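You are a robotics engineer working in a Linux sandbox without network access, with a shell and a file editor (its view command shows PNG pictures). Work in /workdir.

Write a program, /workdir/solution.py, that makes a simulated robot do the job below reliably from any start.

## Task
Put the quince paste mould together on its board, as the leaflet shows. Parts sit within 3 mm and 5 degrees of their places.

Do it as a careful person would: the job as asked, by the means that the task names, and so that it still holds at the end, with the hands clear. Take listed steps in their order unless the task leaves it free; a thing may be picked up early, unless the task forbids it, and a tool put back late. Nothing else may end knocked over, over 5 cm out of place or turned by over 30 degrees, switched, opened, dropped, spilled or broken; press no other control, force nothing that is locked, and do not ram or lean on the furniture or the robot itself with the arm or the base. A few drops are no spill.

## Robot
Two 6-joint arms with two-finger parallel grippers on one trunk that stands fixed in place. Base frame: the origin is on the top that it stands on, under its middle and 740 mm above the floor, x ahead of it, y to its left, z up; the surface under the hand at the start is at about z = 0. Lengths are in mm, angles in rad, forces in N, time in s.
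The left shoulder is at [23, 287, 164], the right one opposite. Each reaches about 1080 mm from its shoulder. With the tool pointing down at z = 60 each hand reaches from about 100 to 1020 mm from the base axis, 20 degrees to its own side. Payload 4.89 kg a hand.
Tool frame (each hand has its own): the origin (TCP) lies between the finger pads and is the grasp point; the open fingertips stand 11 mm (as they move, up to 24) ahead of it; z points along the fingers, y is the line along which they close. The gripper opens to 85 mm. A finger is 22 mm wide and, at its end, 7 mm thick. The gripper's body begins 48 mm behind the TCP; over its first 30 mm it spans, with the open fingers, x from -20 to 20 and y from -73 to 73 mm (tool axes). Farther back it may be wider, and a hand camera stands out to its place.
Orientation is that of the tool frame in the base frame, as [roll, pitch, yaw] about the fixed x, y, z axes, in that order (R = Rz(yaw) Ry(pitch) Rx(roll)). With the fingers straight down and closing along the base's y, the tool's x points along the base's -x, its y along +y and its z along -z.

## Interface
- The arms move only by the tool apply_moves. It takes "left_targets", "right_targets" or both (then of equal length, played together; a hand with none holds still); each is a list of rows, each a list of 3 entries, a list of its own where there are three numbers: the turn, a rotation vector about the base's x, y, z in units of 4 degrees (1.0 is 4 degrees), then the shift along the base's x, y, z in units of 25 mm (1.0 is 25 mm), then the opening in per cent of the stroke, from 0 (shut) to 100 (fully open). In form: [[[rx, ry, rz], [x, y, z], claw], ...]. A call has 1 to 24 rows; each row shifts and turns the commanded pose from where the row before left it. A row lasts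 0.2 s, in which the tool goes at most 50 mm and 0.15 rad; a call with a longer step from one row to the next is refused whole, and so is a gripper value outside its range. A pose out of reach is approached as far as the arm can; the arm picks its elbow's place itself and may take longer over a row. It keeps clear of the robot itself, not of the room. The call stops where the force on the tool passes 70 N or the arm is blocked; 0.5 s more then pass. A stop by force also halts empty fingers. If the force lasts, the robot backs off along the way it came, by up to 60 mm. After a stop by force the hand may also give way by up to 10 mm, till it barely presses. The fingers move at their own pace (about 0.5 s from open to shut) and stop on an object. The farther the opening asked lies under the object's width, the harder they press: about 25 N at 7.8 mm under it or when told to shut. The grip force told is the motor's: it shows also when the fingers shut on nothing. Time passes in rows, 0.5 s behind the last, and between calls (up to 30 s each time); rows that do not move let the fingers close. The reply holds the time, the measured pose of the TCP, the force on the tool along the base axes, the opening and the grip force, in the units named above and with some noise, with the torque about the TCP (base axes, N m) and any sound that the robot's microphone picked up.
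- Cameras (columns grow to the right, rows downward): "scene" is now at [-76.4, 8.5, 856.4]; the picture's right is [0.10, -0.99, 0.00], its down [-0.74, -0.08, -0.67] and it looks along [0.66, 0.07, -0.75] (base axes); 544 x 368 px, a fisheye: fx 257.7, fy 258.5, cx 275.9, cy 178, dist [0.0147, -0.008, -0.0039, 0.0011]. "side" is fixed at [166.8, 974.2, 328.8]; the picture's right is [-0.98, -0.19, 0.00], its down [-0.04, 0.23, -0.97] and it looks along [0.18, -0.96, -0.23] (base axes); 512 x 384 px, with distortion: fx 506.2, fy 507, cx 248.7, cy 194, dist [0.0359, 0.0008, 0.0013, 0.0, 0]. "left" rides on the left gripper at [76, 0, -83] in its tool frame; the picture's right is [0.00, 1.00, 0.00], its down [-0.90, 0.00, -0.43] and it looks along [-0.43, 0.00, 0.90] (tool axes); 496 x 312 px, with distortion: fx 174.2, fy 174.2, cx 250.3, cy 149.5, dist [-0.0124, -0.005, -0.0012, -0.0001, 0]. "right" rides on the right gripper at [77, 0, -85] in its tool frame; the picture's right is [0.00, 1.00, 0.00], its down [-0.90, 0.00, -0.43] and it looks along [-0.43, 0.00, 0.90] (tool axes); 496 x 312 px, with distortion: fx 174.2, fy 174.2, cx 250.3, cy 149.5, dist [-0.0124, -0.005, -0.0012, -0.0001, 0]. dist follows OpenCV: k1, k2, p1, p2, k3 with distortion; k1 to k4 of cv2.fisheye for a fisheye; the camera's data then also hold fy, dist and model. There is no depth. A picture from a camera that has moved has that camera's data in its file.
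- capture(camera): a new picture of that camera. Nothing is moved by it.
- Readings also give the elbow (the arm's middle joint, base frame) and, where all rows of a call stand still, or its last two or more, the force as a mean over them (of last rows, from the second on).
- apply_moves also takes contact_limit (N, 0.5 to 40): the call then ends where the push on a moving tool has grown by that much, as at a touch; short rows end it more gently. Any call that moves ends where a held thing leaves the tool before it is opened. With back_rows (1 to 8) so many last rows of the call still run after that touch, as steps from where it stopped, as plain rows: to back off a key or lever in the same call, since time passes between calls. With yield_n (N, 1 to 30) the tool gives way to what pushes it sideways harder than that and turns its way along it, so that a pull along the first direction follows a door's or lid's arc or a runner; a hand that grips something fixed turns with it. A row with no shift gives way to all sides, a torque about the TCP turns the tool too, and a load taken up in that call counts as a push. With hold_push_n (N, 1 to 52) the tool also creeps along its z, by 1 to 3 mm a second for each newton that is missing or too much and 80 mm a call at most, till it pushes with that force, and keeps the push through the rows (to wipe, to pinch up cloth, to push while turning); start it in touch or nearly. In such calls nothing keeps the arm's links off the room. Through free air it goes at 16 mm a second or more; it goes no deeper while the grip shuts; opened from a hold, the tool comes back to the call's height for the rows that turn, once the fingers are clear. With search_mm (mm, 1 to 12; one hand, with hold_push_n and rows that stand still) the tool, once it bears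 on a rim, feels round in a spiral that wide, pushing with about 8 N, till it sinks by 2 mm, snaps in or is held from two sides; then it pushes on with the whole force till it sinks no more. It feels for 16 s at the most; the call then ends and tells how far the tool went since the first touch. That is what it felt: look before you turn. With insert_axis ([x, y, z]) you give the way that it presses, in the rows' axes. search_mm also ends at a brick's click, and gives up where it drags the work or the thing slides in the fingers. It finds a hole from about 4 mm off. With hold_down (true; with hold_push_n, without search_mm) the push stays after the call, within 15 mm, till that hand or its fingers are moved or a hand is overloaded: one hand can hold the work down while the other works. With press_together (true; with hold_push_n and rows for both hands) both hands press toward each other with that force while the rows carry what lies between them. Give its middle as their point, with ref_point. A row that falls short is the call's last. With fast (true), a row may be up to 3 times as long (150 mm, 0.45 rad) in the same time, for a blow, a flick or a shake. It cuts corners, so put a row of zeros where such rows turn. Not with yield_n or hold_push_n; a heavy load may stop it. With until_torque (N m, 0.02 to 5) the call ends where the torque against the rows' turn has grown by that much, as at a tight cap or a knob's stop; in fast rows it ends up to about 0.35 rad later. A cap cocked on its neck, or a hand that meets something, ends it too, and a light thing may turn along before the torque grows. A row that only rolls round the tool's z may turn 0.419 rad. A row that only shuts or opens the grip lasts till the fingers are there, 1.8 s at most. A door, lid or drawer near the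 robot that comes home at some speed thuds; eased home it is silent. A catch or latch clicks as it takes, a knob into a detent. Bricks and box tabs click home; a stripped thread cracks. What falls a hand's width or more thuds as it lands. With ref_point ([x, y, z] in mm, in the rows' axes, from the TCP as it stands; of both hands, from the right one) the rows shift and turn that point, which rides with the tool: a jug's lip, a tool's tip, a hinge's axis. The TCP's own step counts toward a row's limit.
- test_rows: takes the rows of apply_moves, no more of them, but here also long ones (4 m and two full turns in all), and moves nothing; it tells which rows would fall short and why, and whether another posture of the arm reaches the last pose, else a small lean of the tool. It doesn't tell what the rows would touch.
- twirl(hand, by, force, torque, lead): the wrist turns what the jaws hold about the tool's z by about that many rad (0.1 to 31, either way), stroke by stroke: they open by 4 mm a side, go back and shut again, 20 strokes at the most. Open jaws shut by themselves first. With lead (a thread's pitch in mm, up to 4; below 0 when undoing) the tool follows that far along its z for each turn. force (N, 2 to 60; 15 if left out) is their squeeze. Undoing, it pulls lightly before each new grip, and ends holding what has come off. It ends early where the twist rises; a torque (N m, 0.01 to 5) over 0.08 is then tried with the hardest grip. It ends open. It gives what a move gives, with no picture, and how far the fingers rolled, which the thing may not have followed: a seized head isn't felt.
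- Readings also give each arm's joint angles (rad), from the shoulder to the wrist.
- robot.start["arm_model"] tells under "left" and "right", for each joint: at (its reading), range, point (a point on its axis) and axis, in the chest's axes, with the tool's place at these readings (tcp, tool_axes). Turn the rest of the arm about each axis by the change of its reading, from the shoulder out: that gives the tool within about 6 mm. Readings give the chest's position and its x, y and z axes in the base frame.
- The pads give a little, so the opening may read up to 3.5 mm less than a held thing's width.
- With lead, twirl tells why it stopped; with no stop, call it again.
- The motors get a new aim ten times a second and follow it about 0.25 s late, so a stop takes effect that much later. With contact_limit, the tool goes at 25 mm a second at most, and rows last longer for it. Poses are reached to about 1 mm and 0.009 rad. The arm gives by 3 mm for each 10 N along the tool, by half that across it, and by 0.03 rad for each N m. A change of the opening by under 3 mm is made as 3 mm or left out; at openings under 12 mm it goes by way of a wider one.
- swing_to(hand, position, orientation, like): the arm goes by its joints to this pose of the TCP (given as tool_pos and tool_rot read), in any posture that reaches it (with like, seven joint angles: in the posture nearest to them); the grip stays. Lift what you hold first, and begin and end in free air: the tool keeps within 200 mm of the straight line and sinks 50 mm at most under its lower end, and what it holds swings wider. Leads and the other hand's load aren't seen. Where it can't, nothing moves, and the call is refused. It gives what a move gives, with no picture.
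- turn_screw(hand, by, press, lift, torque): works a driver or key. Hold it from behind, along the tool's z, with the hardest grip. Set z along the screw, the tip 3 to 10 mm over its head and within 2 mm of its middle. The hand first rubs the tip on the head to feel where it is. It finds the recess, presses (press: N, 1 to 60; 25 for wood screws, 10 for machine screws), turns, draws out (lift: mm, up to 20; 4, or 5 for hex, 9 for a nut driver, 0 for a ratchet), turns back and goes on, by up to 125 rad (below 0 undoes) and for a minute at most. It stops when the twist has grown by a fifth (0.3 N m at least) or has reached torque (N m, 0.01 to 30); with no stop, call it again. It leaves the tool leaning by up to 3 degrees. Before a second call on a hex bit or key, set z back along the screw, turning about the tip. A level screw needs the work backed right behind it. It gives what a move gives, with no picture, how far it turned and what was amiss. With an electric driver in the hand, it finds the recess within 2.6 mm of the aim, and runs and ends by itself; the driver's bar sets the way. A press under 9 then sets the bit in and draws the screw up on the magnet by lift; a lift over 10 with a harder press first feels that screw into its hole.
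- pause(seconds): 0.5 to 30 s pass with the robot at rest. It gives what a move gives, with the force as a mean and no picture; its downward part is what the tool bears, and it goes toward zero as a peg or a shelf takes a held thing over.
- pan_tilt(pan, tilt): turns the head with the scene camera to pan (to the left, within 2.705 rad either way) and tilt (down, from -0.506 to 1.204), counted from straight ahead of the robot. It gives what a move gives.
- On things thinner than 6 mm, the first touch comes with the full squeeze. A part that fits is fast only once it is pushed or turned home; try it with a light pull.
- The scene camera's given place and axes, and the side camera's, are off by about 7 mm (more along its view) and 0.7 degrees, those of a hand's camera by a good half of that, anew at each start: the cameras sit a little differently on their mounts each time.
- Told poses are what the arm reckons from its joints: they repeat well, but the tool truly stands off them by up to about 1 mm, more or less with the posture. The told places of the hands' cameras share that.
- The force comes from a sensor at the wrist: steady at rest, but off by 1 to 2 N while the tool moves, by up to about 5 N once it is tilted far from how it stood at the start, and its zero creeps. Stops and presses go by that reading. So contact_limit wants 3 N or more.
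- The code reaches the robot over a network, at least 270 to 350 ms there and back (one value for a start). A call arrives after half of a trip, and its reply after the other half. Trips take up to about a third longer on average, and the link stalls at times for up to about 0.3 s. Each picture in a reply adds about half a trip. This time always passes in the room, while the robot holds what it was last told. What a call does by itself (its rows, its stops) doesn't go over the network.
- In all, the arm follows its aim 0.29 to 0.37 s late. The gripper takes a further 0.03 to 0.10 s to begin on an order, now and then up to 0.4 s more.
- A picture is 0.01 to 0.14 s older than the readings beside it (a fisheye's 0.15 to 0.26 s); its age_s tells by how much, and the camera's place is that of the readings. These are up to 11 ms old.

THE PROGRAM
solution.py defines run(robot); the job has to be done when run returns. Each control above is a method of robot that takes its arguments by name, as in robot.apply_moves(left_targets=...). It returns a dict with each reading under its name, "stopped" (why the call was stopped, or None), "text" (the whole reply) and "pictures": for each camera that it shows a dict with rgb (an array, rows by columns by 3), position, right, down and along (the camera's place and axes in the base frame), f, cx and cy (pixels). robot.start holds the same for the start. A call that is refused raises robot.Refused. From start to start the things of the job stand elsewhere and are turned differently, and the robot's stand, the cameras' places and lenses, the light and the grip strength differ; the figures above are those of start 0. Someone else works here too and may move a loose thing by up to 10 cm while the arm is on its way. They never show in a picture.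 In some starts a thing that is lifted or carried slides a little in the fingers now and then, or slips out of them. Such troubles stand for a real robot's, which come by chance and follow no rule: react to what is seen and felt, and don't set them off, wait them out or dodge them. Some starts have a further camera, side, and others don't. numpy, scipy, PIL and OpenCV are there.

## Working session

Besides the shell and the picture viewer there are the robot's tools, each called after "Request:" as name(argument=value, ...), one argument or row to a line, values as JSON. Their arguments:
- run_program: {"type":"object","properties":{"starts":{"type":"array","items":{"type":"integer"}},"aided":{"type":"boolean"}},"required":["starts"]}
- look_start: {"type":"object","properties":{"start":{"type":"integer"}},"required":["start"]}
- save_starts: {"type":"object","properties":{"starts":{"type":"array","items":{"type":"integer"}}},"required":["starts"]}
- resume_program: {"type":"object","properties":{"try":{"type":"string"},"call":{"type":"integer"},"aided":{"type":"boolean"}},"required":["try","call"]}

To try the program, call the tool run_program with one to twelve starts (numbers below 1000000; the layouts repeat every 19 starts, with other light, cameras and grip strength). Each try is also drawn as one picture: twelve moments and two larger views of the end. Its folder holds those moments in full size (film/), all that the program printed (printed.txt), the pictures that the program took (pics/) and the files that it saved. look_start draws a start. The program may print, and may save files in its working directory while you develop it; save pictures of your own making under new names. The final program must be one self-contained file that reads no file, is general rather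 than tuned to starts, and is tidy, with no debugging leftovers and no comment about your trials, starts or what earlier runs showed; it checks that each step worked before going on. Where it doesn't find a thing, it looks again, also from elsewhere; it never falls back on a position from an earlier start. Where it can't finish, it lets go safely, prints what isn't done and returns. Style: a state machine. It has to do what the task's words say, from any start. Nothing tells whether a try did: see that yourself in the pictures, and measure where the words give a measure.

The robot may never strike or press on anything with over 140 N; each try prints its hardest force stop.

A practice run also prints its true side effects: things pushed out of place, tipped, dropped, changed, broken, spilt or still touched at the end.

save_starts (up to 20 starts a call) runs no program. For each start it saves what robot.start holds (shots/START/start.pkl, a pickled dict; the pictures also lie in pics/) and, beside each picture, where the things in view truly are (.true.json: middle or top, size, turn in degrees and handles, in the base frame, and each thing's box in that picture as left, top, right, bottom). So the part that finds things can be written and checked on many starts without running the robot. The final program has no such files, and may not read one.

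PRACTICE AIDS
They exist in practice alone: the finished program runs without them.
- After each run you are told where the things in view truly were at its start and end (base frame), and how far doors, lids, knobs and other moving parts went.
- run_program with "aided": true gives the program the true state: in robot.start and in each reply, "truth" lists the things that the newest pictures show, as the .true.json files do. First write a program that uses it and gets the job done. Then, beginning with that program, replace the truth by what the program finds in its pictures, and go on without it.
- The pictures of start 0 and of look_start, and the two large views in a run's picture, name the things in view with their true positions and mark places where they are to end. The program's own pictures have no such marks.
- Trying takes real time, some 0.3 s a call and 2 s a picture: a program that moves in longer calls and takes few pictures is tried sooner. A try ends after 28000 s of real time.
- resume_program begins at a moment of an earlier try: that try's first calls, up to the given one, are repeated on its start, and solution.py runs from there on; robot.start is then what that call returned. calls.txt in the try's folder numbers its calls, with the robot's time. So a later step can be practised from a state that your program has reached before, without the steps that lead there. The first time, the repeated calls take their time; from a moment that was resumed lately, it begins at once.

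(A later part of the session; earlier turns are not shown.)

View /workdir/v/a.png

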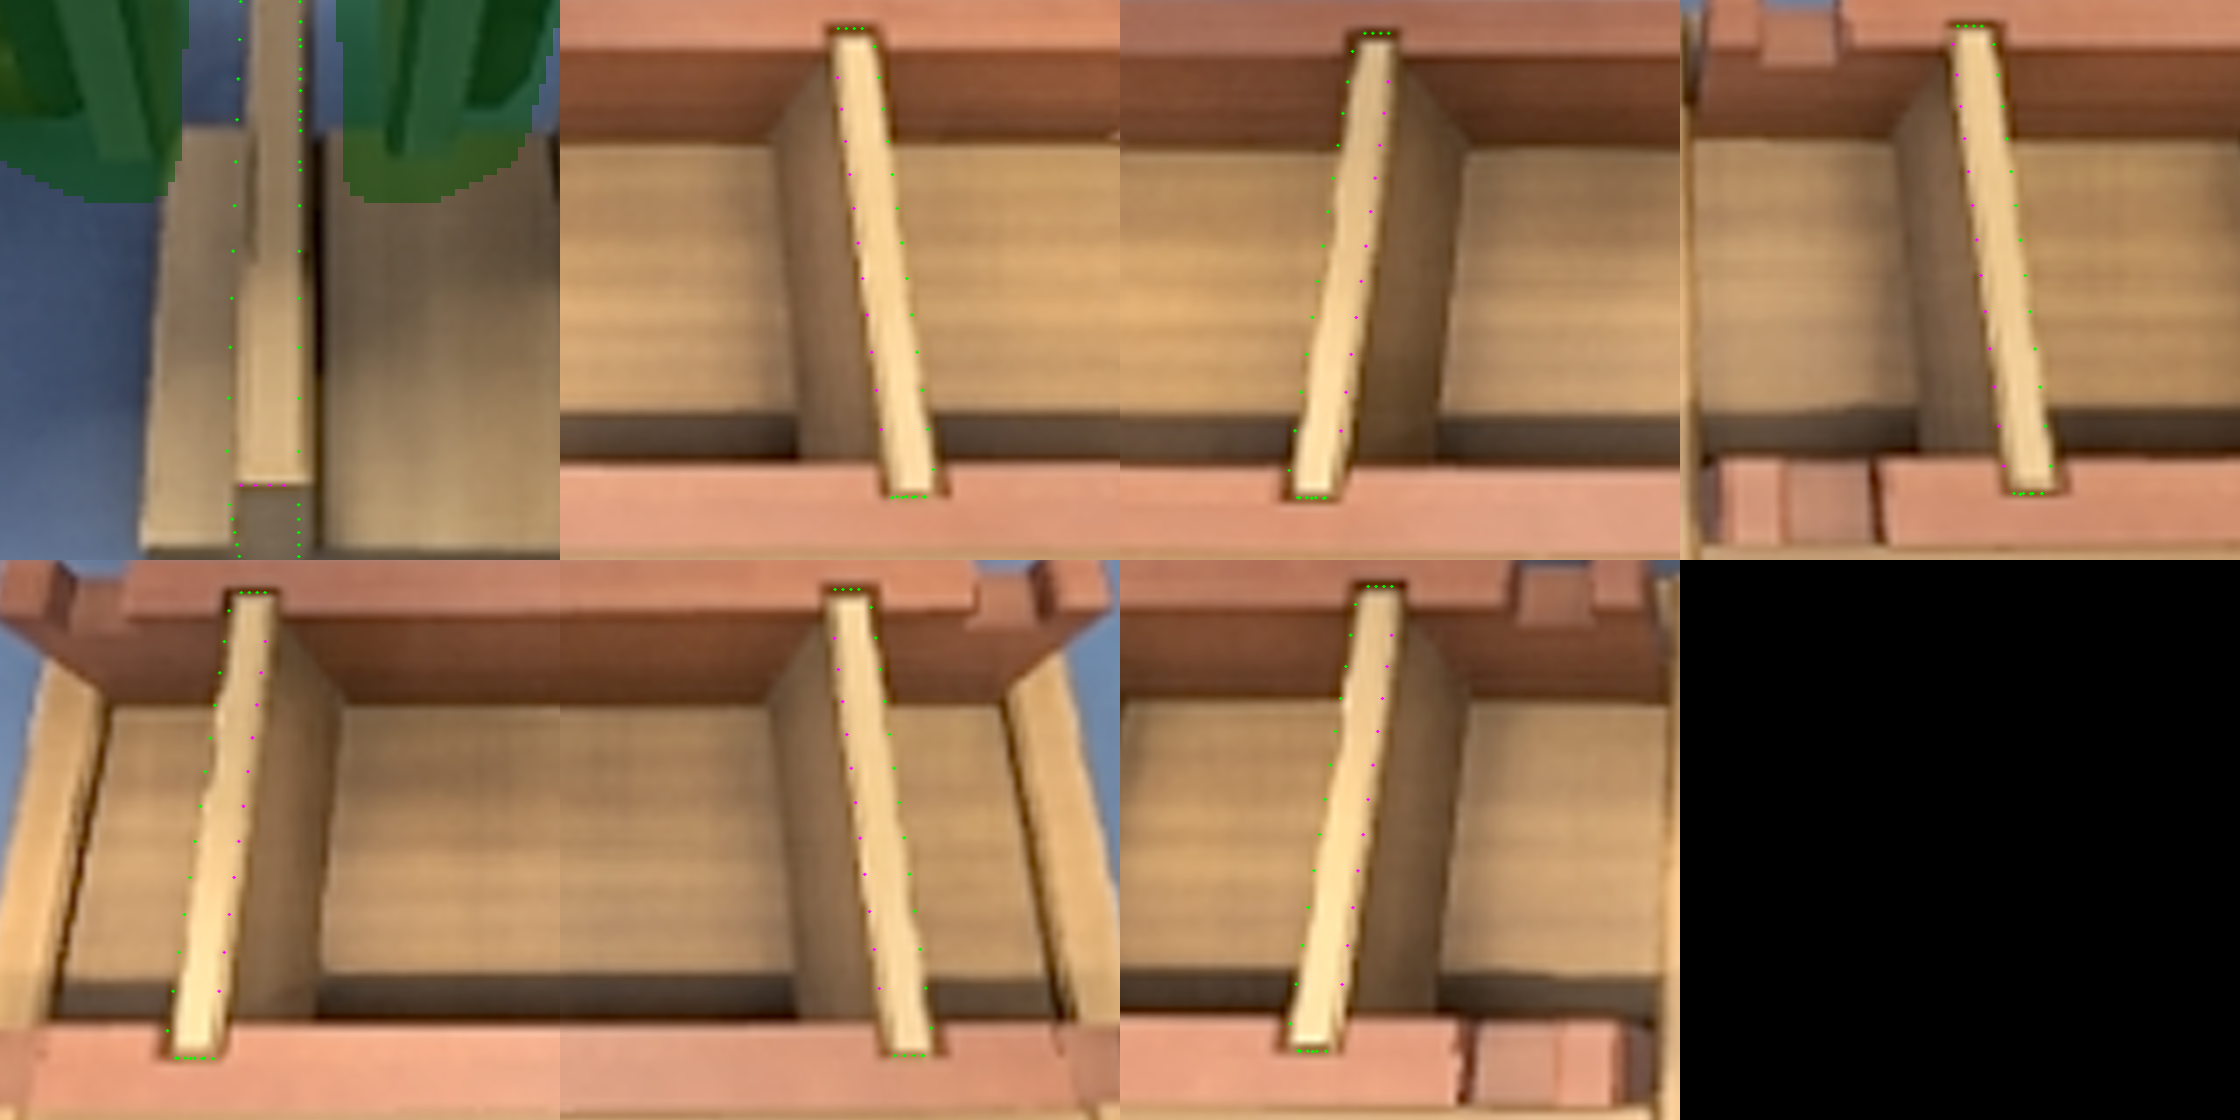

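Request:
run_program(
  starts=[38,39,41,42,43,44,45,46,47,48,49,51],
  aided=true,
)

```text
start 38: the program crashed; ended at 372 s after 234 calls; force stops 0; side effects: none; picture: runs/019_start38/film.png
truly, at the start (base frame, mm): mould side middle [295.0, 351.0, 47.0], turned -77.0 degrees; mould side middle [233.0, 336.0, 47.0], turned 103.0 degrees; cross wall middle [316.0, -232.0, 43.0], turned -26.0 degrees; cross wall middle [294.0, -277.0, 43.0], turned -26.0 degrees; cross wall middle [272.0, -322.0, 43.0], turned -26.0 degrees; dark tie bar middle [515.0, -78.0, 21.0], turned 130.0 degrees; dark tie bar middle [504.0, -261.0, 21.0], turned -177.0 degrees; mould lid middle [550.0, 405.0, 19.0], turned 80.0 degrees; long rack middle [264.0, 344.0, 13.0], turned -77.0 degrees
truly, at the end (base frame, mm): mould side middle [319.0, 50.0, 55.0], turned 90.0 degrees; mould side middle [401.0, 50.0, 55.0], turned -90.0 degrees; cross wall middle [360.0, 50.0, 59.0], turned 0.0 degrees; cross wall middle [360.0, 130.0, 59.0], turned 0.0 degrees; cross wall middle [360.0, -30.0, 59.0], turned 0.0 degrees; dark tie bar middle [515.0, -78.0, 21.0], turned 130.0 degrees; dark tie bar middle [504.0, -261.0, 21.0], turned -177.0 degrees; mould lid middle [550.0, 405.0, 19.0], turned 80.0 degrees; mould board middle [360.0, 50.0, 17.0], turned -90.0 degrees; short rack middle [294.0, -277.0, 13.0], turned -26.0 degrees; leaflet middle [682.0, 25.0, 133.0], turned -91.0 degrees
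solution.py:1499: RuntimeWarning: invalid value encountered in arccos
  p=_bp(s,*a); L('  plan',p.arm.name,round(p.cost,1),'top',p.grip.from_top,'w',p.grip.width,_six(p.grip.tool),'tilt',round(np.degrees(np.arccos(-p.tool[2,2]))),'lean',round(np.degrees(turn_of(p.lean[:3,:3])[0]))); return p
Traceback (most recent call last):
  File "solution.py", line 1451, in run
    Job(robot).run()
    ~~~~~~~~~~~~~~^^
  File "solution.py", line 979, in run
    state = getattr(self, state.name.lower())()
  File "solution.py", line 1483, in g
    try: return f(s)
                ~^^^
  File "solution.py", line 1014, in choose
    self.plan = self.best_plan(parts, self.arms)
                ~~~~~~~~~~~~~~^^^^^^^^^^^^^^^^^^
  File "solution.py", line 1499, in _b
    p=_bp(s,*a); L('  plan',p.arm.name,round(p.cost,1),'top',p.grip.from_top,'w',p.grip.width,_six(p.grip.tool),'tilt',round(np.degrees(np.arccos(-p.tool[2,2]))),'lean',round(np.degrees(turn_of(p.lean[:3,:3])[0]))); return p
                                                                                                                       ~~~~~^^^^^^^^^^^^^^^^^^^^^^^^^^^^^^^^^^^^^
ValueError: cannot convert float NaN to integer

start 39: the program crashed; ended at 21 s after 11 calls; force stops 0; side effects: none; picture: runs/019_start39/film.png
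truly, at the start (base frame, mm): mould side middle [298.0, 294.0, 47.0], turned -105.0 degrees; mould side middle [236.0, 310.0, 47.0], turned 75.0 degrees; cross wall middle [181.0, -303.0, 43.0], turned 21.0 degrees; cross wall middle [199.0, -349.0, 43.0], turned 21.0 degrees; cross wall middle [216.0, -396.0, 43.0], turned 21.0 degrees; dark tie bar middle [412.0, -67.0, 21.0], turned 97.0 degrees; dark tie bar middle [353.0, -433.0, 21.0], turned -32.0 degrees; mould lid middle [584.0, 285.0, 19.0], turned -82.0 degrees; leaflet middle [607.0, -152.0, 133.0], turned -91.0 degrees; short rack middle [199.0, -349.0, 13.0], turned 21.0 degrees; mould board middle [310.0, -50.0, 17.0], turned -90.0 degrees
truly, at the end (base frame, mm): mould side middle [298.0, 294.0, 47.0], turned -105.0 degrees; mould side middle [236.0, 310.0, 47.0], turned 75.0 degrees; cross wall middle [181.0, -303.0, 43.0], turned 21.0 degrees; cross wall middle [199.0, -349.0, 43.0], turned 21.0 degrees; cross wall middle [216.0, -396.0, 43.0], turned 21.0 degrees; dark tie bar middle [412.0, -67.0, 21.0], turned 97.0 degrees; dark tie bar middle [353.0, -433.0, 21.0], turned -32.0 degrees; mould lid middle [584.0, 285.0, 19.0], turned -82.0 degrees
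solution.py:1499: RuntimeWarning: invalid value encountered in arccos
  p=_bp(s,*a); L('  plan',p.arm.name,round(p.cost,1),'top',p.grip.from_top,'w',p.grip.width,_six(p.grip.tool),'tilt',round(np.degrees(np.arccos(-p.tool[2,2]))),'lean',round(np.degrees(turn_of(p.lean[:3,:3])[0]))); return p
Traceback (most recent call last):
  File "solution.py", line 1451, in run
    Job(robot).run()
    ~~~~~~~~~~~~~~^^
  File "solution.py", line 979, in run
    state = getattr(self, state.name.lower())()
  File "solution.py", line 1483, in g
    try: return f(s)
                ~^^^
  File "solution.py", line 1014, in choose
    self.plan = self.best_plan(parts, self.arms)
                ~~~~~~~~~~~~~~^^^^^^^^^^^^^^^^^^
  File "solution.py", line 1499, in _b
    p=_bp(s,*a); L('  plan',p.arm.name,round(p.cost,1),'top',p.grip.from_top,'w',p.grip.width,_six(p.grip.tool),'tilt',round(np.degrees(np.arccos(-p.tool[2,2]))),'lean',round(np.degrees(turn_of(p.lean[:3,:3])[0]))); return p
                                                                                                                       ~~~~~^^^^^^^^^^^^^^^^^^^^^^^^^^^^^^^^^^^^^
ValueError: cannot convert float NaN to integer

start 41: the program ran to its end; ended at 944 s after 504 calls; force stops 0; side effects: none; picture: runs/019_start41/film.png
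truly, at the start (base frame, mm): mould side middle [414.0, 360.0, 47.0], turned -75.0 degrees; mould side middle [352.0, 343.0, 47.0], turned 105.0 degrees; cross wall middle [213.0, -208.0, 43.0], turned -11.0 degrees; cross wall middle [204.0, -257.0, 43.0], turned -11.0 degrees; cross wall middle [195.0, -306.0, 43.0], turned -11.0 degrees; dark tie bar middle [457.0, -362.0, 21.0], turned 133.0 degrees; dark tie bar middle [454.0, 13.0, 21.0], turned -74.0 degrees; mould lid middle [587.0, 316.0, 19.0], turned 81.0 degrees; leaflet middle [610.0, -52.0, 133.0], turned -87.0 degrees; mould board middle [310.0, 0.0, 17.0], turned -90.0 degrees; long rack middle [383.0, 351.0, 13.0], turned -75.0 degrees
truly, at the end (base frame, mm): mould side middle [414.0, 360.0, 47.0], turned -75.0 degrees; mould side middle [221.0, -20.0, 35.0], turned 91.0 degrees; cross wall middle [213.0, -208.0, 43.0], turned -11.0 degrees; cross wall middle [204.0, -257.0, 43.0], turned -11.0 degrees; cross wall middle [195.0, -306.0, 43.0], turned -11.0 degrees; dark tie bar middle [457.0, -362.0, 21.0], turned 133.0 degrees; dark tie bar middle [454.0, 13.0, 21.0], turned -74.0 degrees; mould lid middle [587.0, 316.0, 19.0], turned 81.0 degrees
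INSERT: the side sits askew in the fingers
PICK: the side is not where it was
PICK: the side is not where it was
PICK: the side is not where it was
INSPECT: no hand can take the side
PICK: the side is not where it was
PICK: the side is not where it was
PICK: the side is not where it was
PICK: the side is not where it was
PICK: the side is not where it was
PICK: the side is not where it was
PICK: the side is not where it was
PICK: the side is not where it was
PICK: the side is not where it was
PICK: the side is not where it was
Not in place: side, side, wall, wall, wall, bar, bar, lid

start 42: the program crashed; ended at 358 s after 215 calls; force stops 0; side effects: none; picture: runs/019_start42/film.png
truly, at the start (base frame, mm): mould side middle [277.0, 253.0, 47.0], turned -93.0 degrees; mould side middle [213.0, 256.0, 47.0], turned 87.0 degrees; cross wall middle [294.0, -273.0, 43.0], turned -9.0 degrees; cross wall middle [287.0, -323.0, 43.0], turned -9.0 degrees; cross wall middle [279.0, -372.0, 43.0], turned -9.0 degrees; dark tie bar middle [104.0, -261.0, 21.0], turned -55.0 degrees; dark tie bar middle [379.0, -308.0, 21.0], turned 109.0 degrees; mould lid middle [469.0, 312.0, 19.0], turned -100.0 degrees; leaflet middle [580.0, -46.0, 133.0], turned -100.0 degrees; short rack middle [287.0, -323.0, 13.0], turned -9.0 degrees; mould board middle [310.0, -50.0, 17.0], turned -90.0 degrees
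truly, at the end (base frame, mm): mould side middle [270.0, -48.0, 55.0], turned 91.0 degrees; mould side middle [352.0, -48.0, 55.0], turned -89.0 degrees; cross wall middle [294.0, -273.0, 43.0], turned -9.0 degrees; cross wall middle [287.0, -323.0, 43.0], turned -9.0 degrees; cross wall middle [279.0, -372.0, 43.0], turned -9.0 degrees; dark tie bar middle [104.0, -261.0, 21.0], turned -55.0 degrees; dark tie bar middle [379.0, -308.0, 21.0], turned 109.0 degrees; mould lid middle [469.0, 312.0, 19.0], turned -100.0 degrees; short rack middle [287.0, -323.0, 13.0], turned -9.0 degrees; mould board middle [311.0, -48.0, 17.0], turned -89.0 degrees; leaflet middle [580.0, -46.0, 133.0], turned -100.0 degrees
CHOOSE: no hand can take the wall
CHOOSE: no hand can take the wall
solution.py:1499: RuntimeWarning: invalid value encountered in arccos
  p=_bp(s,*a); L('  plan',p.arm.name,round(p.cost,1),'top',p.grip.from_top,'w',p.grip.width,_six(p.grip.tool),'tilt',round(np.degrees(np.arccos(-p.tool[2,2]))),'lean',round(np.degrees(turn_of(p.lean[:3,:3])[0]))); return p
Traceback (most recent call last):
  File "solution.py", line 1451, in run
    Job(robot).run()
    ~~~~~~~~~~~~~~^^
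  File "solution.py", line 979, in run
    state = getattr(self, state.name.lower())()
  File "solution.py", line 1483, in g
    try: return f(s)
                ~^^^
  File "solution.py", line 1037, in inspect
    self.plan = self.best_plan([part], [self.arm])
                ~~~~~~~~~~~~~~^^^^^^^^^^^^^^^^^^^^
  File "solution.py", line 1499, in _b
    p=_bp(s,*a); L('  plan',p.arm.name,round(p.cost,1),'top',p.grip.from_top,'w',p.grip.width,_six(p.grip.tool),'tilt',round(np.degrees(np.arccos(-p.tool[2,2]))),'lean',round(np.degrees(turn_of(p.lean[:3,:3])[0]))); return p
                                                                                                                       ~~~~~^^^^^^^^^^^^^^^^^^^^^^^^^^^^^^^^^^^^^
ValueError: cannot convert float NaN to integer

start 43: the program crashed; ended at 605 s after 366 calls; force stops 0; side effects: none; picture: runs/019_start43/film.png
truly, at the start (base frame, mm): mould side middle [299.0, 249.0, 47.0], turned -80.0 degrees; mould side middle [236.0, 239.0, 47.0], turned 100.0 degrees; cross wall middle [359.0, -320.0, 43.0], turned -10.0 degrees; cross wall middle [350.0, -369.0, 43.0], turned -10.0 degrees; cross wall middle [342.0, -418.0, 43.0], turned -10.0 degrees; dark tie bar middle [362.0, -562.0, 21.0], turned -31.0 degrees; dark tie bar middle [469.0, -270.0, 21.0], turned 91.0 degrees; mould lid middle [578.0, 295.0, 19.0], turned -75.0 degrees; leaflet middle [641.0, -232.0, 133.0], turned -89.0 degrees; short rack middle [350.0, -369.0, 13.0], turned -10.0 degrees; mould board middle [360.0, -100.0, 17.0], turned -90.0 degrees
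truly, at the end (base frame, mm): mould side middle [401.0, -100.0, 55.0], turned -90.0 degrees; mould side middle [319.0, -99.0, 55.0], turned 90.0 degrees; cross wall middle [360.0, -100.0, 59.0], turned 0.0 degrees; cross wall middle [360.0, -20.0, 59.0], turned 0.0 degrees; cross wall middle [360.0, -180.0, 59.0], turned 0.0 degrees; dark tie bar middle [360.0, -212.0, 87.0], turned 0.0 degrees; dark tie bar middle [360.0, 12.0, 87.0], turned 0.0 degrees; mould lid middle [219.0, -121.0, 19.0], turned -89.0 degrees; mould board middle [360.0, -100.0, 17.0], turned -90.0 degrees; short rack middle [350.0, -368.0, 13.0], turned -10.0 degrees; long rack middle [268.0, 244.0, 13.0], turned -80.0 degrees
INSERT: the lid does not go in
solution.py:1499: RuntimeWarning: invalid value encountered in arccos
  p=_bp(s,*a); L('  plan',p.arm.name,round(p.cost,1),'top',p.grip.from_top,'w',p.grip.width,_six(p.grip.tool),'tilt',round(np.degrees(np.arccos(-p.tool[2,2]))),'lean',round(np.degrees(turn_of(p.lean[:3,:3])[0]))); return p
Traceback (most recent call last):
  File "solution.py", line 1451, in run
    Job(robot).run()
    ~~~~~~~~~~~~~~^^
  File "solution.py", line 979, in run
    state = getattr(self, state.name.lower())()
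  File "solution.py", line 1483, in g
    try: return f(s)
                ~^^^
  File "solution.py", line 1014, in choose
    self.plan = self.best_plan(parts, self.arms)
                ~~~~~~~~~~~~~~^^^^^^^^^^^^^^^^^^
  File "solution.py", line 1499, in _b
    p=_bp(s,*a); L('  plan',p.arm.name,round(p.cost,1),'top',p.grip.from_top,'w',p.grip.width,_six(p.grip.tool),'tilt',round(np.degrees(np.arccos(-p.tool[2,2]))),'lean',round(np.degrees(turn_of(p.lean[:3,:3])[0]))); return p
                                                                                                                       ~~~~~^^^^^^^^^^^^^^^^^^^^^^^^^^^^^^^^^^^^^
ValueError: cannot convert float NaN to integer

start 44: the program crashed; ended at 186 s after 101 calls; force stops 0; side effects: none; picture: runs/019_start44/film.png
truly, at the start (base frame, mm): mould side middle [292.0, 346.0, 47.0], turned -82.0 degrees; mould side middle [229.0, 337.0, 47.0], turned 98.0 degrees; cross wall middle [195.0, -264.0, 43.0], turned 5.0 degrees; cross wall middle [199.0, -314.0, 43.0], turned 5.0 degrees; cross wall middle [204.0, -364.0, 43.0], turned 5.0 degrees; dark tie bar middle [-34.0, -182.0, 21.0], turned 124.0 degrees; dark tie bar middle [404.0, -315.0, 21.0], turned -115.0 degrees; mould lid middle [464.0, 362.0, 19.0], turned 165.0 degrees; leaflet middle [511.0, 40.0, 133.0], turned -87.0 degrees; mould board middle [210.0, 0.0, 17.0], turned -90.0 degrees
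truly, at the end (base frame, mm): mould side middle [172.0, -1.0, 55.0], turned 92.0 degrees; mould side middle [254.0, 2.0, 55.0], turned -88.0 degrees; cross wall middle [195.0, -264.0, 43.0], turned 5.0 degrees; cross wall middle [199.0, -314.0, 43.0], turned 5.0 degrees; cross wall middle [204.0, -364.0, 43.0], turned 5.0 degrees; dark tie bar middle [-34.0, -182.0, 21.0], turned 124.0 degrees; dark tie bar middle [404.0, -315.0, 21.0], turned -115.0 degrees; mould lid middle [464.0, 362.0, 19.0], turned 165.0 degrees; mould board middle [213.0, 0.0, 17.0], turned -88.0 degrees; short rack middle [199.0, -314.0, 13.0], turned 5.0 degrees; leaflet middle [511.0, 40.0, 133.0], turned -87.0 degrees; long rack middle [261.0, 342.0, 13.0], turned -81.0 degrees
solution.py:1499: RuntimeWarning: invalid value encountered in arccos
  p=_bp(s,*a); L('  plan',p.arm.name,round(p.cost,1),'top',p.grip.from_top,'w',p.grip.width,_six(p.grip.tool),'tilt',round(np.degrees(np.arccos(-p.tool[2,2]))),'lean',round(np.degrees(turn_of(p.lean[:3,:3])[0]))); return p
Traceback (most recent call last):
  File "solution.py", line 1451, in run
    Job(robot).run()
    ~~~~~~~~~~~~~~^^
  File "solution.py", line 979, in run
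    state = getattr(self, state.name.lower())()
  File "solution.py", line 1483, in g
    try: return f(s)
                ~^^^
  File "solution.py", line 1014, in choose
    self.plan = self.best_plan(parts, self.arms)
                ~~~~~~~~~~~~~~^^^^^^^^^^^^^^^^^^
  File "solution.py", line 1499, in _b
    p=_bp(s,*a); L('  plan',p.arm.name,round(p.cost,1),'top',p.grip.from_top,'w',p.grip.width,_six(p.grip.tool),'tilt',round(np.degrees(np.arccos(-p.tool[2,2]))),'lean',round(np.degrees(turn_of(p.lean[:3,:3])[0]))); return p
                                                                                                                       ~~~~~^^^^^^^^^^^^^^^^^^^^^^^^^^^^^^^^^^^^^
ValueError: cannot convert float NaN to integer

start 45: the program crashed; ended at 446 s after 251 calls; force stops 0; side effects: none; picture: runs/019_start45/film.png
truly, at the start (base frame, mm): mould side middle [297.0, 312.0, 47.0], turned -84.0 degrees; mould side middle [234.0, 305.0, 47.0], turned 96.0 degrees; cross wall middle [164.0, -258.0, 43.0], turned 36.0 degrees; cross wall middle [194.0, -298.0, 43.0], turned 36.0 degrees; cross wall middle [223.0, -339.0, 43.0], turned 36.0 degrees; dark tie bar middle [148.0, 23.0, 21.0], turned 134.0 degrees; dark tie bar middle [438.0, -280.0, 21.0], turned -107.0 degrees; mould lid middle [619.0, 221.0, 19.0], turned -149.0 degrees; leaflet middle [616.0, -102.0, 133.0], turned -85.0 degrees; mould board middle [310.0, 0.0, 17.0], turned -90.0 degrees; short rack middle [194.0, -298.0, 13.0], turned 36.0 degrees
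truly, at the end (base frame, mm): mould side middle [388.0, 327.0, 6.0], turned -84.0 degrees; mould side middle [240.0, 306.0, 47.0], turned 96.0 degrees; cross wall middle [164.0, -258.0, 43.0], turned 36.0 degrees; cross wall middle [194.0, -298.0, 43.0], turned 36.0 degrees; cross wall middle [223.0, -339.0, 43.0], turned 36.0 degrees; dark tie bar middle [148.0, 23.0, 21.0], turned 134.0 degrees; dark tie bar middle [438.0, -280.0, 21.0], turned -107.0 degrees; mould lid middle [619.0, 221.0, 19.0], turned -149.0 degrees; long rack middle [272.0, 309.0, 13.0], turned -84.0 degrees; mould board middle [310.0, 0.0, 17.0], turned -90.0 degrees
HAND_OVER: the side sits askew in the fingers
PICK: the side is not where it was
PICK: the side is not where it was
PICK: the side is not where it was
PICK: the side is not where it was
solution.py:1499: RuntimeWarning: invalid value encountered in arccos
  p=_bp(s,*a); L('  plan',p.arm.name,round(p.cost,1),'top',p.grip.from_top,'w',p.grip.width,_six(p.grip.tool),'tilt',round(np.degrees(np.arccos(-p.tool[2,2]))),'lean',round(np.degrees(turn_of(p.lean[:3,:3])[0]))); return p
Traceback (most recent call last):
  File "solution.py", line 1451, in run
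    Job(robot).run()
    ~~~~~~~~~~~~~~^^
  File "solution.py", line 979, in run
    state = getattr(self, state.name.lower())()
  File "solution.py", line 1483, in g
    try: return f(s)
                ~^^^
  File "solution.py", line 1014, in choose
    self.plan = self.best_plan(parts, self.arms)
                ~~~~~~~~~~~~~~^^^^^^^^^^^^^^^^^^
  File "solution.py", line 1499, in _b
    p=_bp(s,*a); L('  plan',p.arm.name,round(p.cost,1),'top',p.grip.from_top,'w',p.grip.width,_six(p.grip.tool),'tilt',round(np.degrees(np.arccos(-p.tool[2,2]))),'lean',round(np.degrees(turn_of(p.lean[:3,:3])[0]))); return p
                                                                                                                       ~~~~~^^^^^^^^^^^^^^^^^^^^^^^^^^^^^^^^^^^^^
ValueError: cannot convert float NaN to integer

start 46: the program crashed; ended at 516 s after 316 calls; force stops 0; side effects: none; picture: runs/019_start46/film.png
truly, at the start (base frame, mm): mould side middle [405.0, 283.0, 47.0], turned -85.0 degrees; mould side middle [341.0, 278.0, 47.0], turned 95.0 degrees; cross wall middle [203.0, -201.0, 43.0], turned 2.0 degrees; cross wall middle [205.0, -251.0, 43.0], turned 2.0 degrees; cross wall middle [208.0, -301.0, 43.0], turned 2.0 degrees; dark tie bar middle [304.0, -333.0, 21.0], turned -89.0 degrees; dark tie bar middle [395.0, -327.0, 21.0], turned -43.0 degrees; mould lid middle [571.0, 376.0, 19.0], turned 21.0 degrees; leaflet middle [592.0, -32.0, 133.0], turned -89.0 degrees; mould board middle [360.0, -50.0, 17.0], turned -90.0 degrees; long rack middle [373.0, 280.0, 13.0], turned -85.0 degrees
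truly, at the end (base frame, mm): mould side middle [321.0, -49.0, 55.0], turned 89.0 degrees; mould side middle [404.0, -51.0, 55.0], turned -91.0 degrees; cross wall middle [362.0, -50.0, 59.0], turned -1.0 degrees; cross wall middle [361.0, -130.0, 59.0], turned -1.0 degrees; cross wall middle [363.0, 30.0, 59.0], turned -1.0 degrees; dark tie bar middle [360.0, -162.0, 87.0], turned -1.0 degrees; dark tie bar middle [364.0, 63.0, 87.0], turned -1.0 degrees; mould lid middle [586.0, 369.0, 19.0], turned 22.0 degrees; long rack middle [373.0, 280.0, 13.0], turned -85.0 degrees; leaflet middle [592.0, -32.0, 133.0], turned -89.0 degrees
INSERT: the left hand has lost its part
solution.py:1499: RuntimeWarning: invalid value encountered in arccos
  p=_bp(s,*a); L('  plan',p.arm.name,round(p.cost,1),'top',p.grip.from_top,'w',p.grip.width,_six(p.grip.tool),'tilt',round(np.degrees(np.arccos(-p.tool[2,2]))),'lean',round(np.degrees(turn_of(p.lean[:3,:3])[0]))); return p
Traceback (most recent call last):
  File "solution.py", line 1451, in run
    Job(robot).run()
    ~~~~~~~~~~~~~~^^
  File "solution.py", line 979, in run
    state = getattr(self, state.name.lower())()
  File "solution.py", line 1483, in g
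    try: return f(s)
                ~^^^
  File "solution.py", line 1014, in choose
    self.plan = self.best_plan(parts, self.arms)
                ~~~~~~~~~~~~~~^^^^^^^^^^^^^^^^^^
  File "solution.py", line 1499, in _b
    p=_bp(s,*a); L('  plan',p.arm.name,round(p.cost,1),'top',p.grip.from_top,'w',p.grip.width,_six(p.grip.tool),'tilt',round(np.degrees(np.arccos(-p.tool[2,2]))),'lean',round(np.degrees(turn_of(p.lean[:3,:3])[0]))); return p
                                                                                                                       ~~~~~^^^^^^^^^^^^^^^^^^^^^^^^^^^^^^^^^^^^^
ValueError: cannot convert float NaN to integer

start 47: the program crashed; ended at 21 s after 10 calls; force stops 0; side effects: none; picture: runs/019_start47/film.png
truly, at the start (base frame, mm): mould side middle [410.0, 336.0, 47.0], turned -69.0 degrees; mould side middle [350.0, 313.0, 47.0], turned 111.0 degrees; cross wall middle [350.0, -243.0, 43.0], turned 1.0 degrees; cross wall middle [351.0, -293.0, 43.0], turned 1.0 degrees; cross wall middle [352.0, -343.0, 43.0], turned 1.0 degrees; dark tie bar middle [528.0, -197.0, 21.0], turned -125.0 degrees; dark tie bar middle [525.0, -378.0, 21.0], turned 133.0 degrees; mould lid middle [609.0, 349.0, 19.0], turned 37.0 degrees; leaflet middle [684.0, -50.0, 133.0], turned -90.0 degrees; mould board middle [360.0, 0.0, 17.0], turned -90.0 degrees; short rack middle [351.0, -293.0, 13.0], turned 1.0 degrees
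truly, at the end (base frame, mm): mould side middle [410.0, 336.0, 47.0], turned -69.0 degrees; mould side middle [350.0, 313.0, 47.0], turned 111.0 degrees; cross wall middle [350.0, -243.0, 43.0], turned 1.0 degrees; cross wall middle [351.0, -293.0, 43.0], turned 1.0 degrees; cross wall middle [352.0, -343.0, 43.0], turned 1.0 degrees; dark tie bar middle [528.0, -197.0, 21.0], turned -125.0 degrees; dark tie bar middle [525.0, -378.0, 21.0], turned 133.0 degrees; mould lid middle [609.0, 349.0, 19.0], turned 37.0 degrees
solution.py:1499: RuntimeWarning: invalid value encountered in arccos
  p=_bp(s,*a); L('  plan',p.arm.name,round(p.cost,1),'top',p.grip.from_top,'w',p.grip.width,_six(p.grip.tool),'tilt',round(np.degrees(np.arccos(-p.tool[2,2]))),'lean',round(np.degrees(turn_of(p.lean[:3,:3])[0]))); return p
Traceback (most recent call last):
  File "solution.py", line 1451, in run
    Job(robot).run()
    ~~~~~~~~~~~~~~^^
  File "solution.py", line 979, in run
    state = getattr(self, state.name.lower())()
  File "solution.py", line 1483, in g
    try: return f(s)
                ~^^^
  File "solution.py", line 1014, in choose
    self.plan = self.best_plan(parts, self.arms)
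                ~~~~~~~~~~~~~~^^^^^^^^^^^^^^^^^^
  File "solution.py", line 1499, in _b
    p=_bp(s,*a); L('  plan',p.arm.name,round(p.cost,1),'top',p.grip.from_top,'w',p.grip.width,_six(p.grip.tool),'tilt',round(np.degrees(np.arccos(-p.tool[2,2]))),'lean',round(np.degrees(turn_of(p.lean[:3,:3])[0]))); return p
                                                                                                                       ~~~~~^^^^^^^^^^^^^^^^^^^^^^^^^^^^^^^^^^^^^
ValueError: cannot convert float NaN to integer

start 48: the program ran to its end; ended at 682 s after 400 calls; force stops 0; side effects: none; picture: runs/019_start48/film.png
truly, at the start (base frame, mm): mould side middle [340.0, 391.0, 47.0], turned -103.0 degrees; mould side middle [277.0, 405.0, 47.0], turned 77.0 degrees; cross wall middle [208.0, -233.0, 43.0], turned -14.0 degrees; cross wall middle [196.0, -281.0, 43.0], turned -14.0 degrees; cross wall middle [184.0, -330.0, 43.0], turned -14.0 degrees; dark tie bar middle [371.0, 22.0, 21.0], turned 92.0 degrees; dark tie bar middle [402.0, -253.0, 21.0], turned -88.0 degrees; mould lid middle [455.0, 466.0, 19.0], turned 92.0 degrees; leaflet middle [507.0, 55.0, 133.0], turned -87.0 degrees; short rack middle [196.0, -281.0, 13.0], turned -14.0 degrees; mould board middle [260.0, 50.0, 17.0], turned -90.0 degrees
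truly, at the end (base frame, mm): mould side middle [303.0, 54.0, 55.0], turned -90.0 degrees; mould side middle [219.0, 53.0, 55.0], turned 90.0 degrees; cross wall middle [260.0, 53.0, 59.0], turned 0.0 degrees; cross wall middle [260.0, -27.0, 59.0], turned 1.0 degrees; cross wall middle [260.0, 133.0, 59.0], turned 0.0 degrees; dark tie bar middle [261.0, -59.0, 87.0], turned -180.0 degrees; dark tie bar middle [261.0, 166.0, 87.0], turned -179.0 degrees; mould lid middle [260.0, 53.0, 103.0], turned 91.0 degrees
INSERT: the lid does not go in
The mould is together.

start 49: the program crashed; ended at 683 s after 383 calls; force stops 0; side effects: none; picture: runs/019_start49/film.png
truly, at the start (base frame, mm): mould side middle [300.0, 367.0, 47.0], turned -101.0 degrees; mould side middle [238.0, 379.0, 47.0], turned 79.0 degrees; cross wall middle [236.0, -220.0, 43.0], turned 26.0 degrees; cross wall middle [258.0, -265.0, 43.0], turned 26.0 degrees; cross wall middle [280.0, -310.0, 43.0], turned 26.0 degrees; dark tie bar middle [84.0, -117.0, 21.0], turned -58.0 degrees; dark tie bar middle [412.0, -317.0, 21.0], turned -82.0 degrees; mould lid middle [469.0, 331.0, 19.0], turned 139.0 degrees; leaflet middle [542.0, -3.0, 133.0], turned -95.0 degrees; short rack middle [258.0, -265.0, 13.0], turned 26.0 degrees; mould board middle [260.0, 50.0, 17.0], turned -90.0 degrees
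truly, at the end (base frame, mm): mould side middle [218.0, 50.0, 55.0], turned 90.0 degrees; mould side middle [302.0, 50.0, 55.0], turned -90.0 degrees; cross wall middle [261.0, 50.0, 59.0], turned 0.0 degrees; cross wall middle [260.0, 131.0, 59.0], turned 0.0 degrees; cross wall middle [260.0, -30.0, 59.0], turned 0.0 degrees; dark tie bar middle [84.0, -117.0, 21.0], turned -58.0 degrees; dark tie bar middle [412.0, -317.0, 21.0], turned -82.0 degrees; mould lid middle [469.0, 331.0, 19.0], turned 139.0 degrees; mould board middle [260.0, 50.0, 17.0], turned -90.0 degrees; short rack middle [258.0, -265.0, 13.0], turned 26.0 degrees; leaflet middle [542.0, -3.0, 133.0], turned -95.0 degrees
INSERT: the side sits askew in the fingers
INSPECT: no hand can take the side
INSERT: the side sits askew in the fingers
INSPECT: no hand can take the side
solution.py:1499: RuntimeWarning: invalid value encountered in arccos
  p=_bp(s,*a); L('  plan',p.arm.name,round(p.cost,1),'top',p.grip.from_top,'w',p.grip.width,_six(p.grip.tool),'tilt',round(np.degrees(np.arccos(-p.tool[2,2]))),'lean',round(np.degrees(turn_of(p.lean[:3,:3])[0]))); return p
Traceback (most recent call last):
  File "solution.py", line 1451, in run
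    Job(robot).run()
    ~~~~~~~~~~~~~~^^
  File "solution.py", line 979, in run
    state = getattr(self, state.name.lower())()
  File "solution.py", line 1483, in g
    try: return f(s)
                ~^^^
  File "solution.py", line 1014, in choose
    self.plan = self.best_plan(parts, self.arms)
                ~~~~~~~~~~~~~~^^^^^^^^^^^^^^^^^^
  File "solution.py", line 1499, in _b
    p=_bp(s,*a); L('  plan',p.arm.name,round(p.cost,1),'top',p.grip.from_top,'w',p.grip.width,_six(p.grip.tool),'tilt',round(np.degrees(np.arccos(-p.tool[2,2]))),'lean',round(np.degrees(turn_of(p.lean[:3,:3])[0]))); return p
                                                                                                                       ~~~~~^^^^^^^^^^^^^^^^^^^^^^^^^^^^^^^^^^^^^
ValueError: cannot convert float NaN to integer

start 51: the program crashed; ended at 296 s after 174 calls; force stops 0; side effects: none; picture: runs/019_start51/film.png
truly, at the start (base frame, mm): mould side middle [280.0, 213.0, 47.0], turned -94.0 degrees; mould side middle [217.0, 218.0, 47.0], turned 86.0 degrees; cross wall middle [285.0, -296.0, 43.0], turned -4.0 degrees; cross wall middle [282.0, -346.0, 43.0], turned -4.0 degrees; cross wall middle [278.0, -396.0, 43.0], turned -4.0 degrees; dark tie bar middle [169.0, -299.0, 21.0], turned 133.0 degrees; dark tie bar middle [308.0, -507.0, 21.0], turned 53.0 degrees; mould lid middle [421.0, 215.0, 19.0], turned -167.0 degrees; mould board middle [310.0, -100.0, 17.0], turned -90.0 degrees; leaflet middle [582.0, -208.0, 133.0], turned -86.0 degrees; long rack middle [249.0, 216.0, 13.0], turned -94.0 degrees
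truly, at the end (base frame, mm): mould side middle [268.0, -100.0, 55.0], turned 90.0 degrees; mould side middle [352.0, -100.0, 55.0], turned -90.0 degrees; cross wall middle [309.0, -100.0, 59.0], turned 0.0 degrees; cross wall middle [282.0, -346.0, 43.0], turned -4.0 degrees; cross wall middle [278.0, -396.0, 43.0], turned -4.0 degrees; dark tie bar middle [169.0, -299.0, 21.0], turned 133.0 degrees; dark tie bar middle [308.0, -507.0, 21.0], turned 53.0 degrees; mould lid middle [421.0, 215.0, 19.0], turned -167.0 degrees; short rack middle [282.0, -346.0, 13.0], turned -4.0 degrees; mould board middle [310.0, -101.0, 17.0], turned -90.0 degrees; leaflet middle [582.0, -208.0, 133.0], turned -86.0 degrees
solution.py:1499: RuntimeWarning: invalid value encountered in arccos
  p=_bp(s,*a); L('  plan',p.arm.name,round(p.cost,1),'top',p.grip.from_top,'w',p.grip.width,_six(p.grip.tool),'tilt',round(np.degrees(np.arccos(-p.tool[2,2]))),'lean',round(np.degrees(turn_of(p.lean[:3,:3])[0]))); return p
Traceback (most recent call last):
  File "solution.py", line 1451, in run
    Job(robot).run()
    ~~~~~~~~~~~~~~^^
  File "solution.py", line 979, in run
    state = getattr(self, state.name.lower())()
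  File "solution.py", line 1483, in g
    try: return f(s)
                ~^^^
  File "solution.py", line 1037, in inspect
    self.plan = self.best_plan([part], [self.arm])
                ~~~~~~~~~~~~~~^^^^^^^^^^^^^^^^^^^^
  File "solution.py", line 1499, in _b
    p=_bp(s,*a); L('  plan',p.arm.name,round(p.cost,1),'top',p.grip.from_top,'w',p.grip.width,_six(p.grip.tool),'tilt',round(np.degrees(np.arccos(-p.tool[2,2]))),'lean',round(np.degrees(turn_of(p.lean[:3,:3])[0]))); return p
                                                                                                                       ~~~~~^^^^^^^^^^^^^^^^^^^^^^^^^^^^^^^^^^^^^
ValueError: cannot convert float NaN to integer
```

```bash
cd /workdir; ls; ls dev runs; wc -l dev/m*.py; cat dev/build.sh; cat dev/d7_dev.py
```

```text
dev
pics
runs
shots
solution.py
start0
v
dev:
a2_parts.py
a6_job.py
build.sh
caps.py
cols.pkl
d7_dev.py
gauss.pkl
layouts.json
m0_head.py
m1_geom.py
m2_parts.py
m3_vision.py
m4_arm.py
m5_plan.py
m6_job.py
meas.py
mont.py
mounts.pkl
mounts.py
mounts0.pkl
old
shapefit.py
t1.py
t10.py
t11.py
t2.py
t3.py
t4.py
t5.py
t6.py
t7.py
t8.py
t9.py
vt.py

runs:
002_start3
003_start3
004_start3
005_start3
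006_start3
007_start3
008_start6
009_start9
010_start1
010_start6
011_start6
012_start9
013_start9
014_start9
015_start9
016_start9
017_start20
017_start21
017_start22
017_start23
017_start24
017_start25
017_start26
017_start27
017_start29
017_start30
017_start31
017_start32
018_start40
019_start38
019_start39
019_start41
019_start42
019_start43
019_start44
019_start45
019_start46
019_start47
019_start48
019_start49
019_start51
   28 dev/m0_head.py
   53 dev/m1_geom.py
  150 dev/m2_parts.py
  357 dev/m3_vision.py
  164 dev/m4_arm.py
  162 dev/m5_plan.py
  537 dev/m6_job.py
   19 dev/meas.py
   16 dev/mont.py
   13 dev/mounts.py
 1499 total
#!/bin/bash
cd /workdir/dev; cat m0_head.py m1_geom.py m2_parts.py m3_vision.py m4_arm.py m5_plan.py m6_job.py "$@" > ../solution.py; python3 -c "import ast;ast.parse(open('/workdir/solution.py').read())"; wc -l ../solution.py


# ======== dev hooks
import pickle, time, traceback
_NAMES={'mould side':'side','cross wall':'wall','dark tie bar':'bar','mould lid':'lid','mould board':'board','leaflet':'leaflet','long rack':'long_rack','short rack':'short_rack'}
np.set_printoptions(precision=1,suppress=True,linewidth=170)
class _D: n=0; job=None; state=''; log=open('log.txt','w'); drops=0
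def L(*a): print(f"{_D.job.link.readings['clock']:.0f}",*a,file=_D.log,flush=True)
def _six(T): return np.r_[T[:3,3],np.degrees(turn_of(T[:3,:3]))]
_pic=Link.picture
def _picture(s,cam):
    p=_pic(s,cam); j=_D.job; d=dict(p); d.update(tag=_D.state+' '+(j.steps_left[0].kind if j.steps_left else ''),cam=cam,truth=s.readings.get('truth'))
    for h in ('left','right'):
        for k in ('_tool_pos','_tool_rot','_width'): d[h+k]=s.readings[h+k]
    d['mount']={a.name:a.mount for a in j.arms}; d['things']=[(t.kind,t.pose.copy(),[tuple(x) for x in t.load],t is j.part) for t in j.things]; d['table']=None if j.table is None else (j.table[0],j.table[-1])
    pickle.dump(d,open(f'cap{_D.n:03d}.pkl','wb')); L('  cap',_D.n,cam); _D.n+=1
    return p
Link.picture=_picture
_call=Link.call
def _c(s,name,**a):
    r=_call(s,name,**a)
    if name=='apply_moves' and (r['stopped'] or 'hold_push_n' in a):
        h='left' if 'left_targets' in a else 'right'
        L('  move',{k:v for k,v in a.items() if 'targ' not in k},r['stopped'],np.array(r[h+'_tool_pos']),r[h+'_ft_force'],r[h+'_width'],r['text'][:260].replace('\n',' ') if 'search_mm' in a else '')
    if name=='test_rows' and 'every row is in reach' not in r['text']: L('  test_rows',r['text'][:200].replace('\n',' '))
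    return r
Link.call=_c
def _wrap(name):
    f=getattr(Job,name)
    def g(s):
        _D.job=s; _D.state=name; t=time.process_time(); L(name.upper())
        try: return f(s)
        except Hitch as e: L('HITCH',repr(e),[f'{x.name}:{x.lineno}' for x in traceback.extract_tb(e.__traceback__)[1:]]); raise
        finally:
            if time.process_time()-t>5: L('  cpu',round(time.process_time()-t,1))
    setattr(Job,name,g)
for _s in State: _wrap(_s.name.lower())
_settle=Search.settle
def _st(s,poses,*a,**k):
    p0=poses[0]; r=_settle(s,poses,*a,**k); th=s.thing; e=''
    tr=[x for x in (_D.job.link.readings.get('truth') or []) if _NAMES.get(x['name'])==th.kind]
    if tr and th.kind in GRIP_DEPTH:
        x=min(tr,key=lambda x:np.linalg.norm(x['centre']-th.middle)); e=f"err {th.middle-x['centre']} tilt {x['tilt']}"
    L(f'  {th.kind} n={len(poses)} v={len(s.views)} c={r.colours:.2f} e={r.edges:.2f} m={r.merit:.0f} x={r.extent:.0f}','at',th.middle,'d',_six(inverse(p0)@th.pose),e); return r
Search.settle=_st
_bp=Job.best_plan
def _b(s,*a):
    p=_bp(s,*a); L('  plan',p.arm.name,round(p.cost,1),'top',p.grip.from_top,'w',p.grip.width,_six(p.grip.tool),'tilt',round(np.degrees(np.arccos(-p.tool[2,2]))),'lean',round(np.degrees(turn_of(p.lean[:3,:3])[0]))); return p
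Job.best_plan=_b
_lo=Job.lower
def _l(s,arm,put,p2):
    r=_lo(s,arm,put,p2); L('  lowered',s.seat.kind,r,(inverse(s.board.pose@s.seat.pose)@arm.pose@arm.hold)[:3,3],'slid',round(put[2,3]-p2[2,3],1)); return r
Job.lower=_l
_cal=Job.calibrate
def _ca(s,arm): _cal(s,arm); L('  mount',arm.name,_six(arm.mount),'board',_six(s.board.pose))
Job.calibrate=_ca
```

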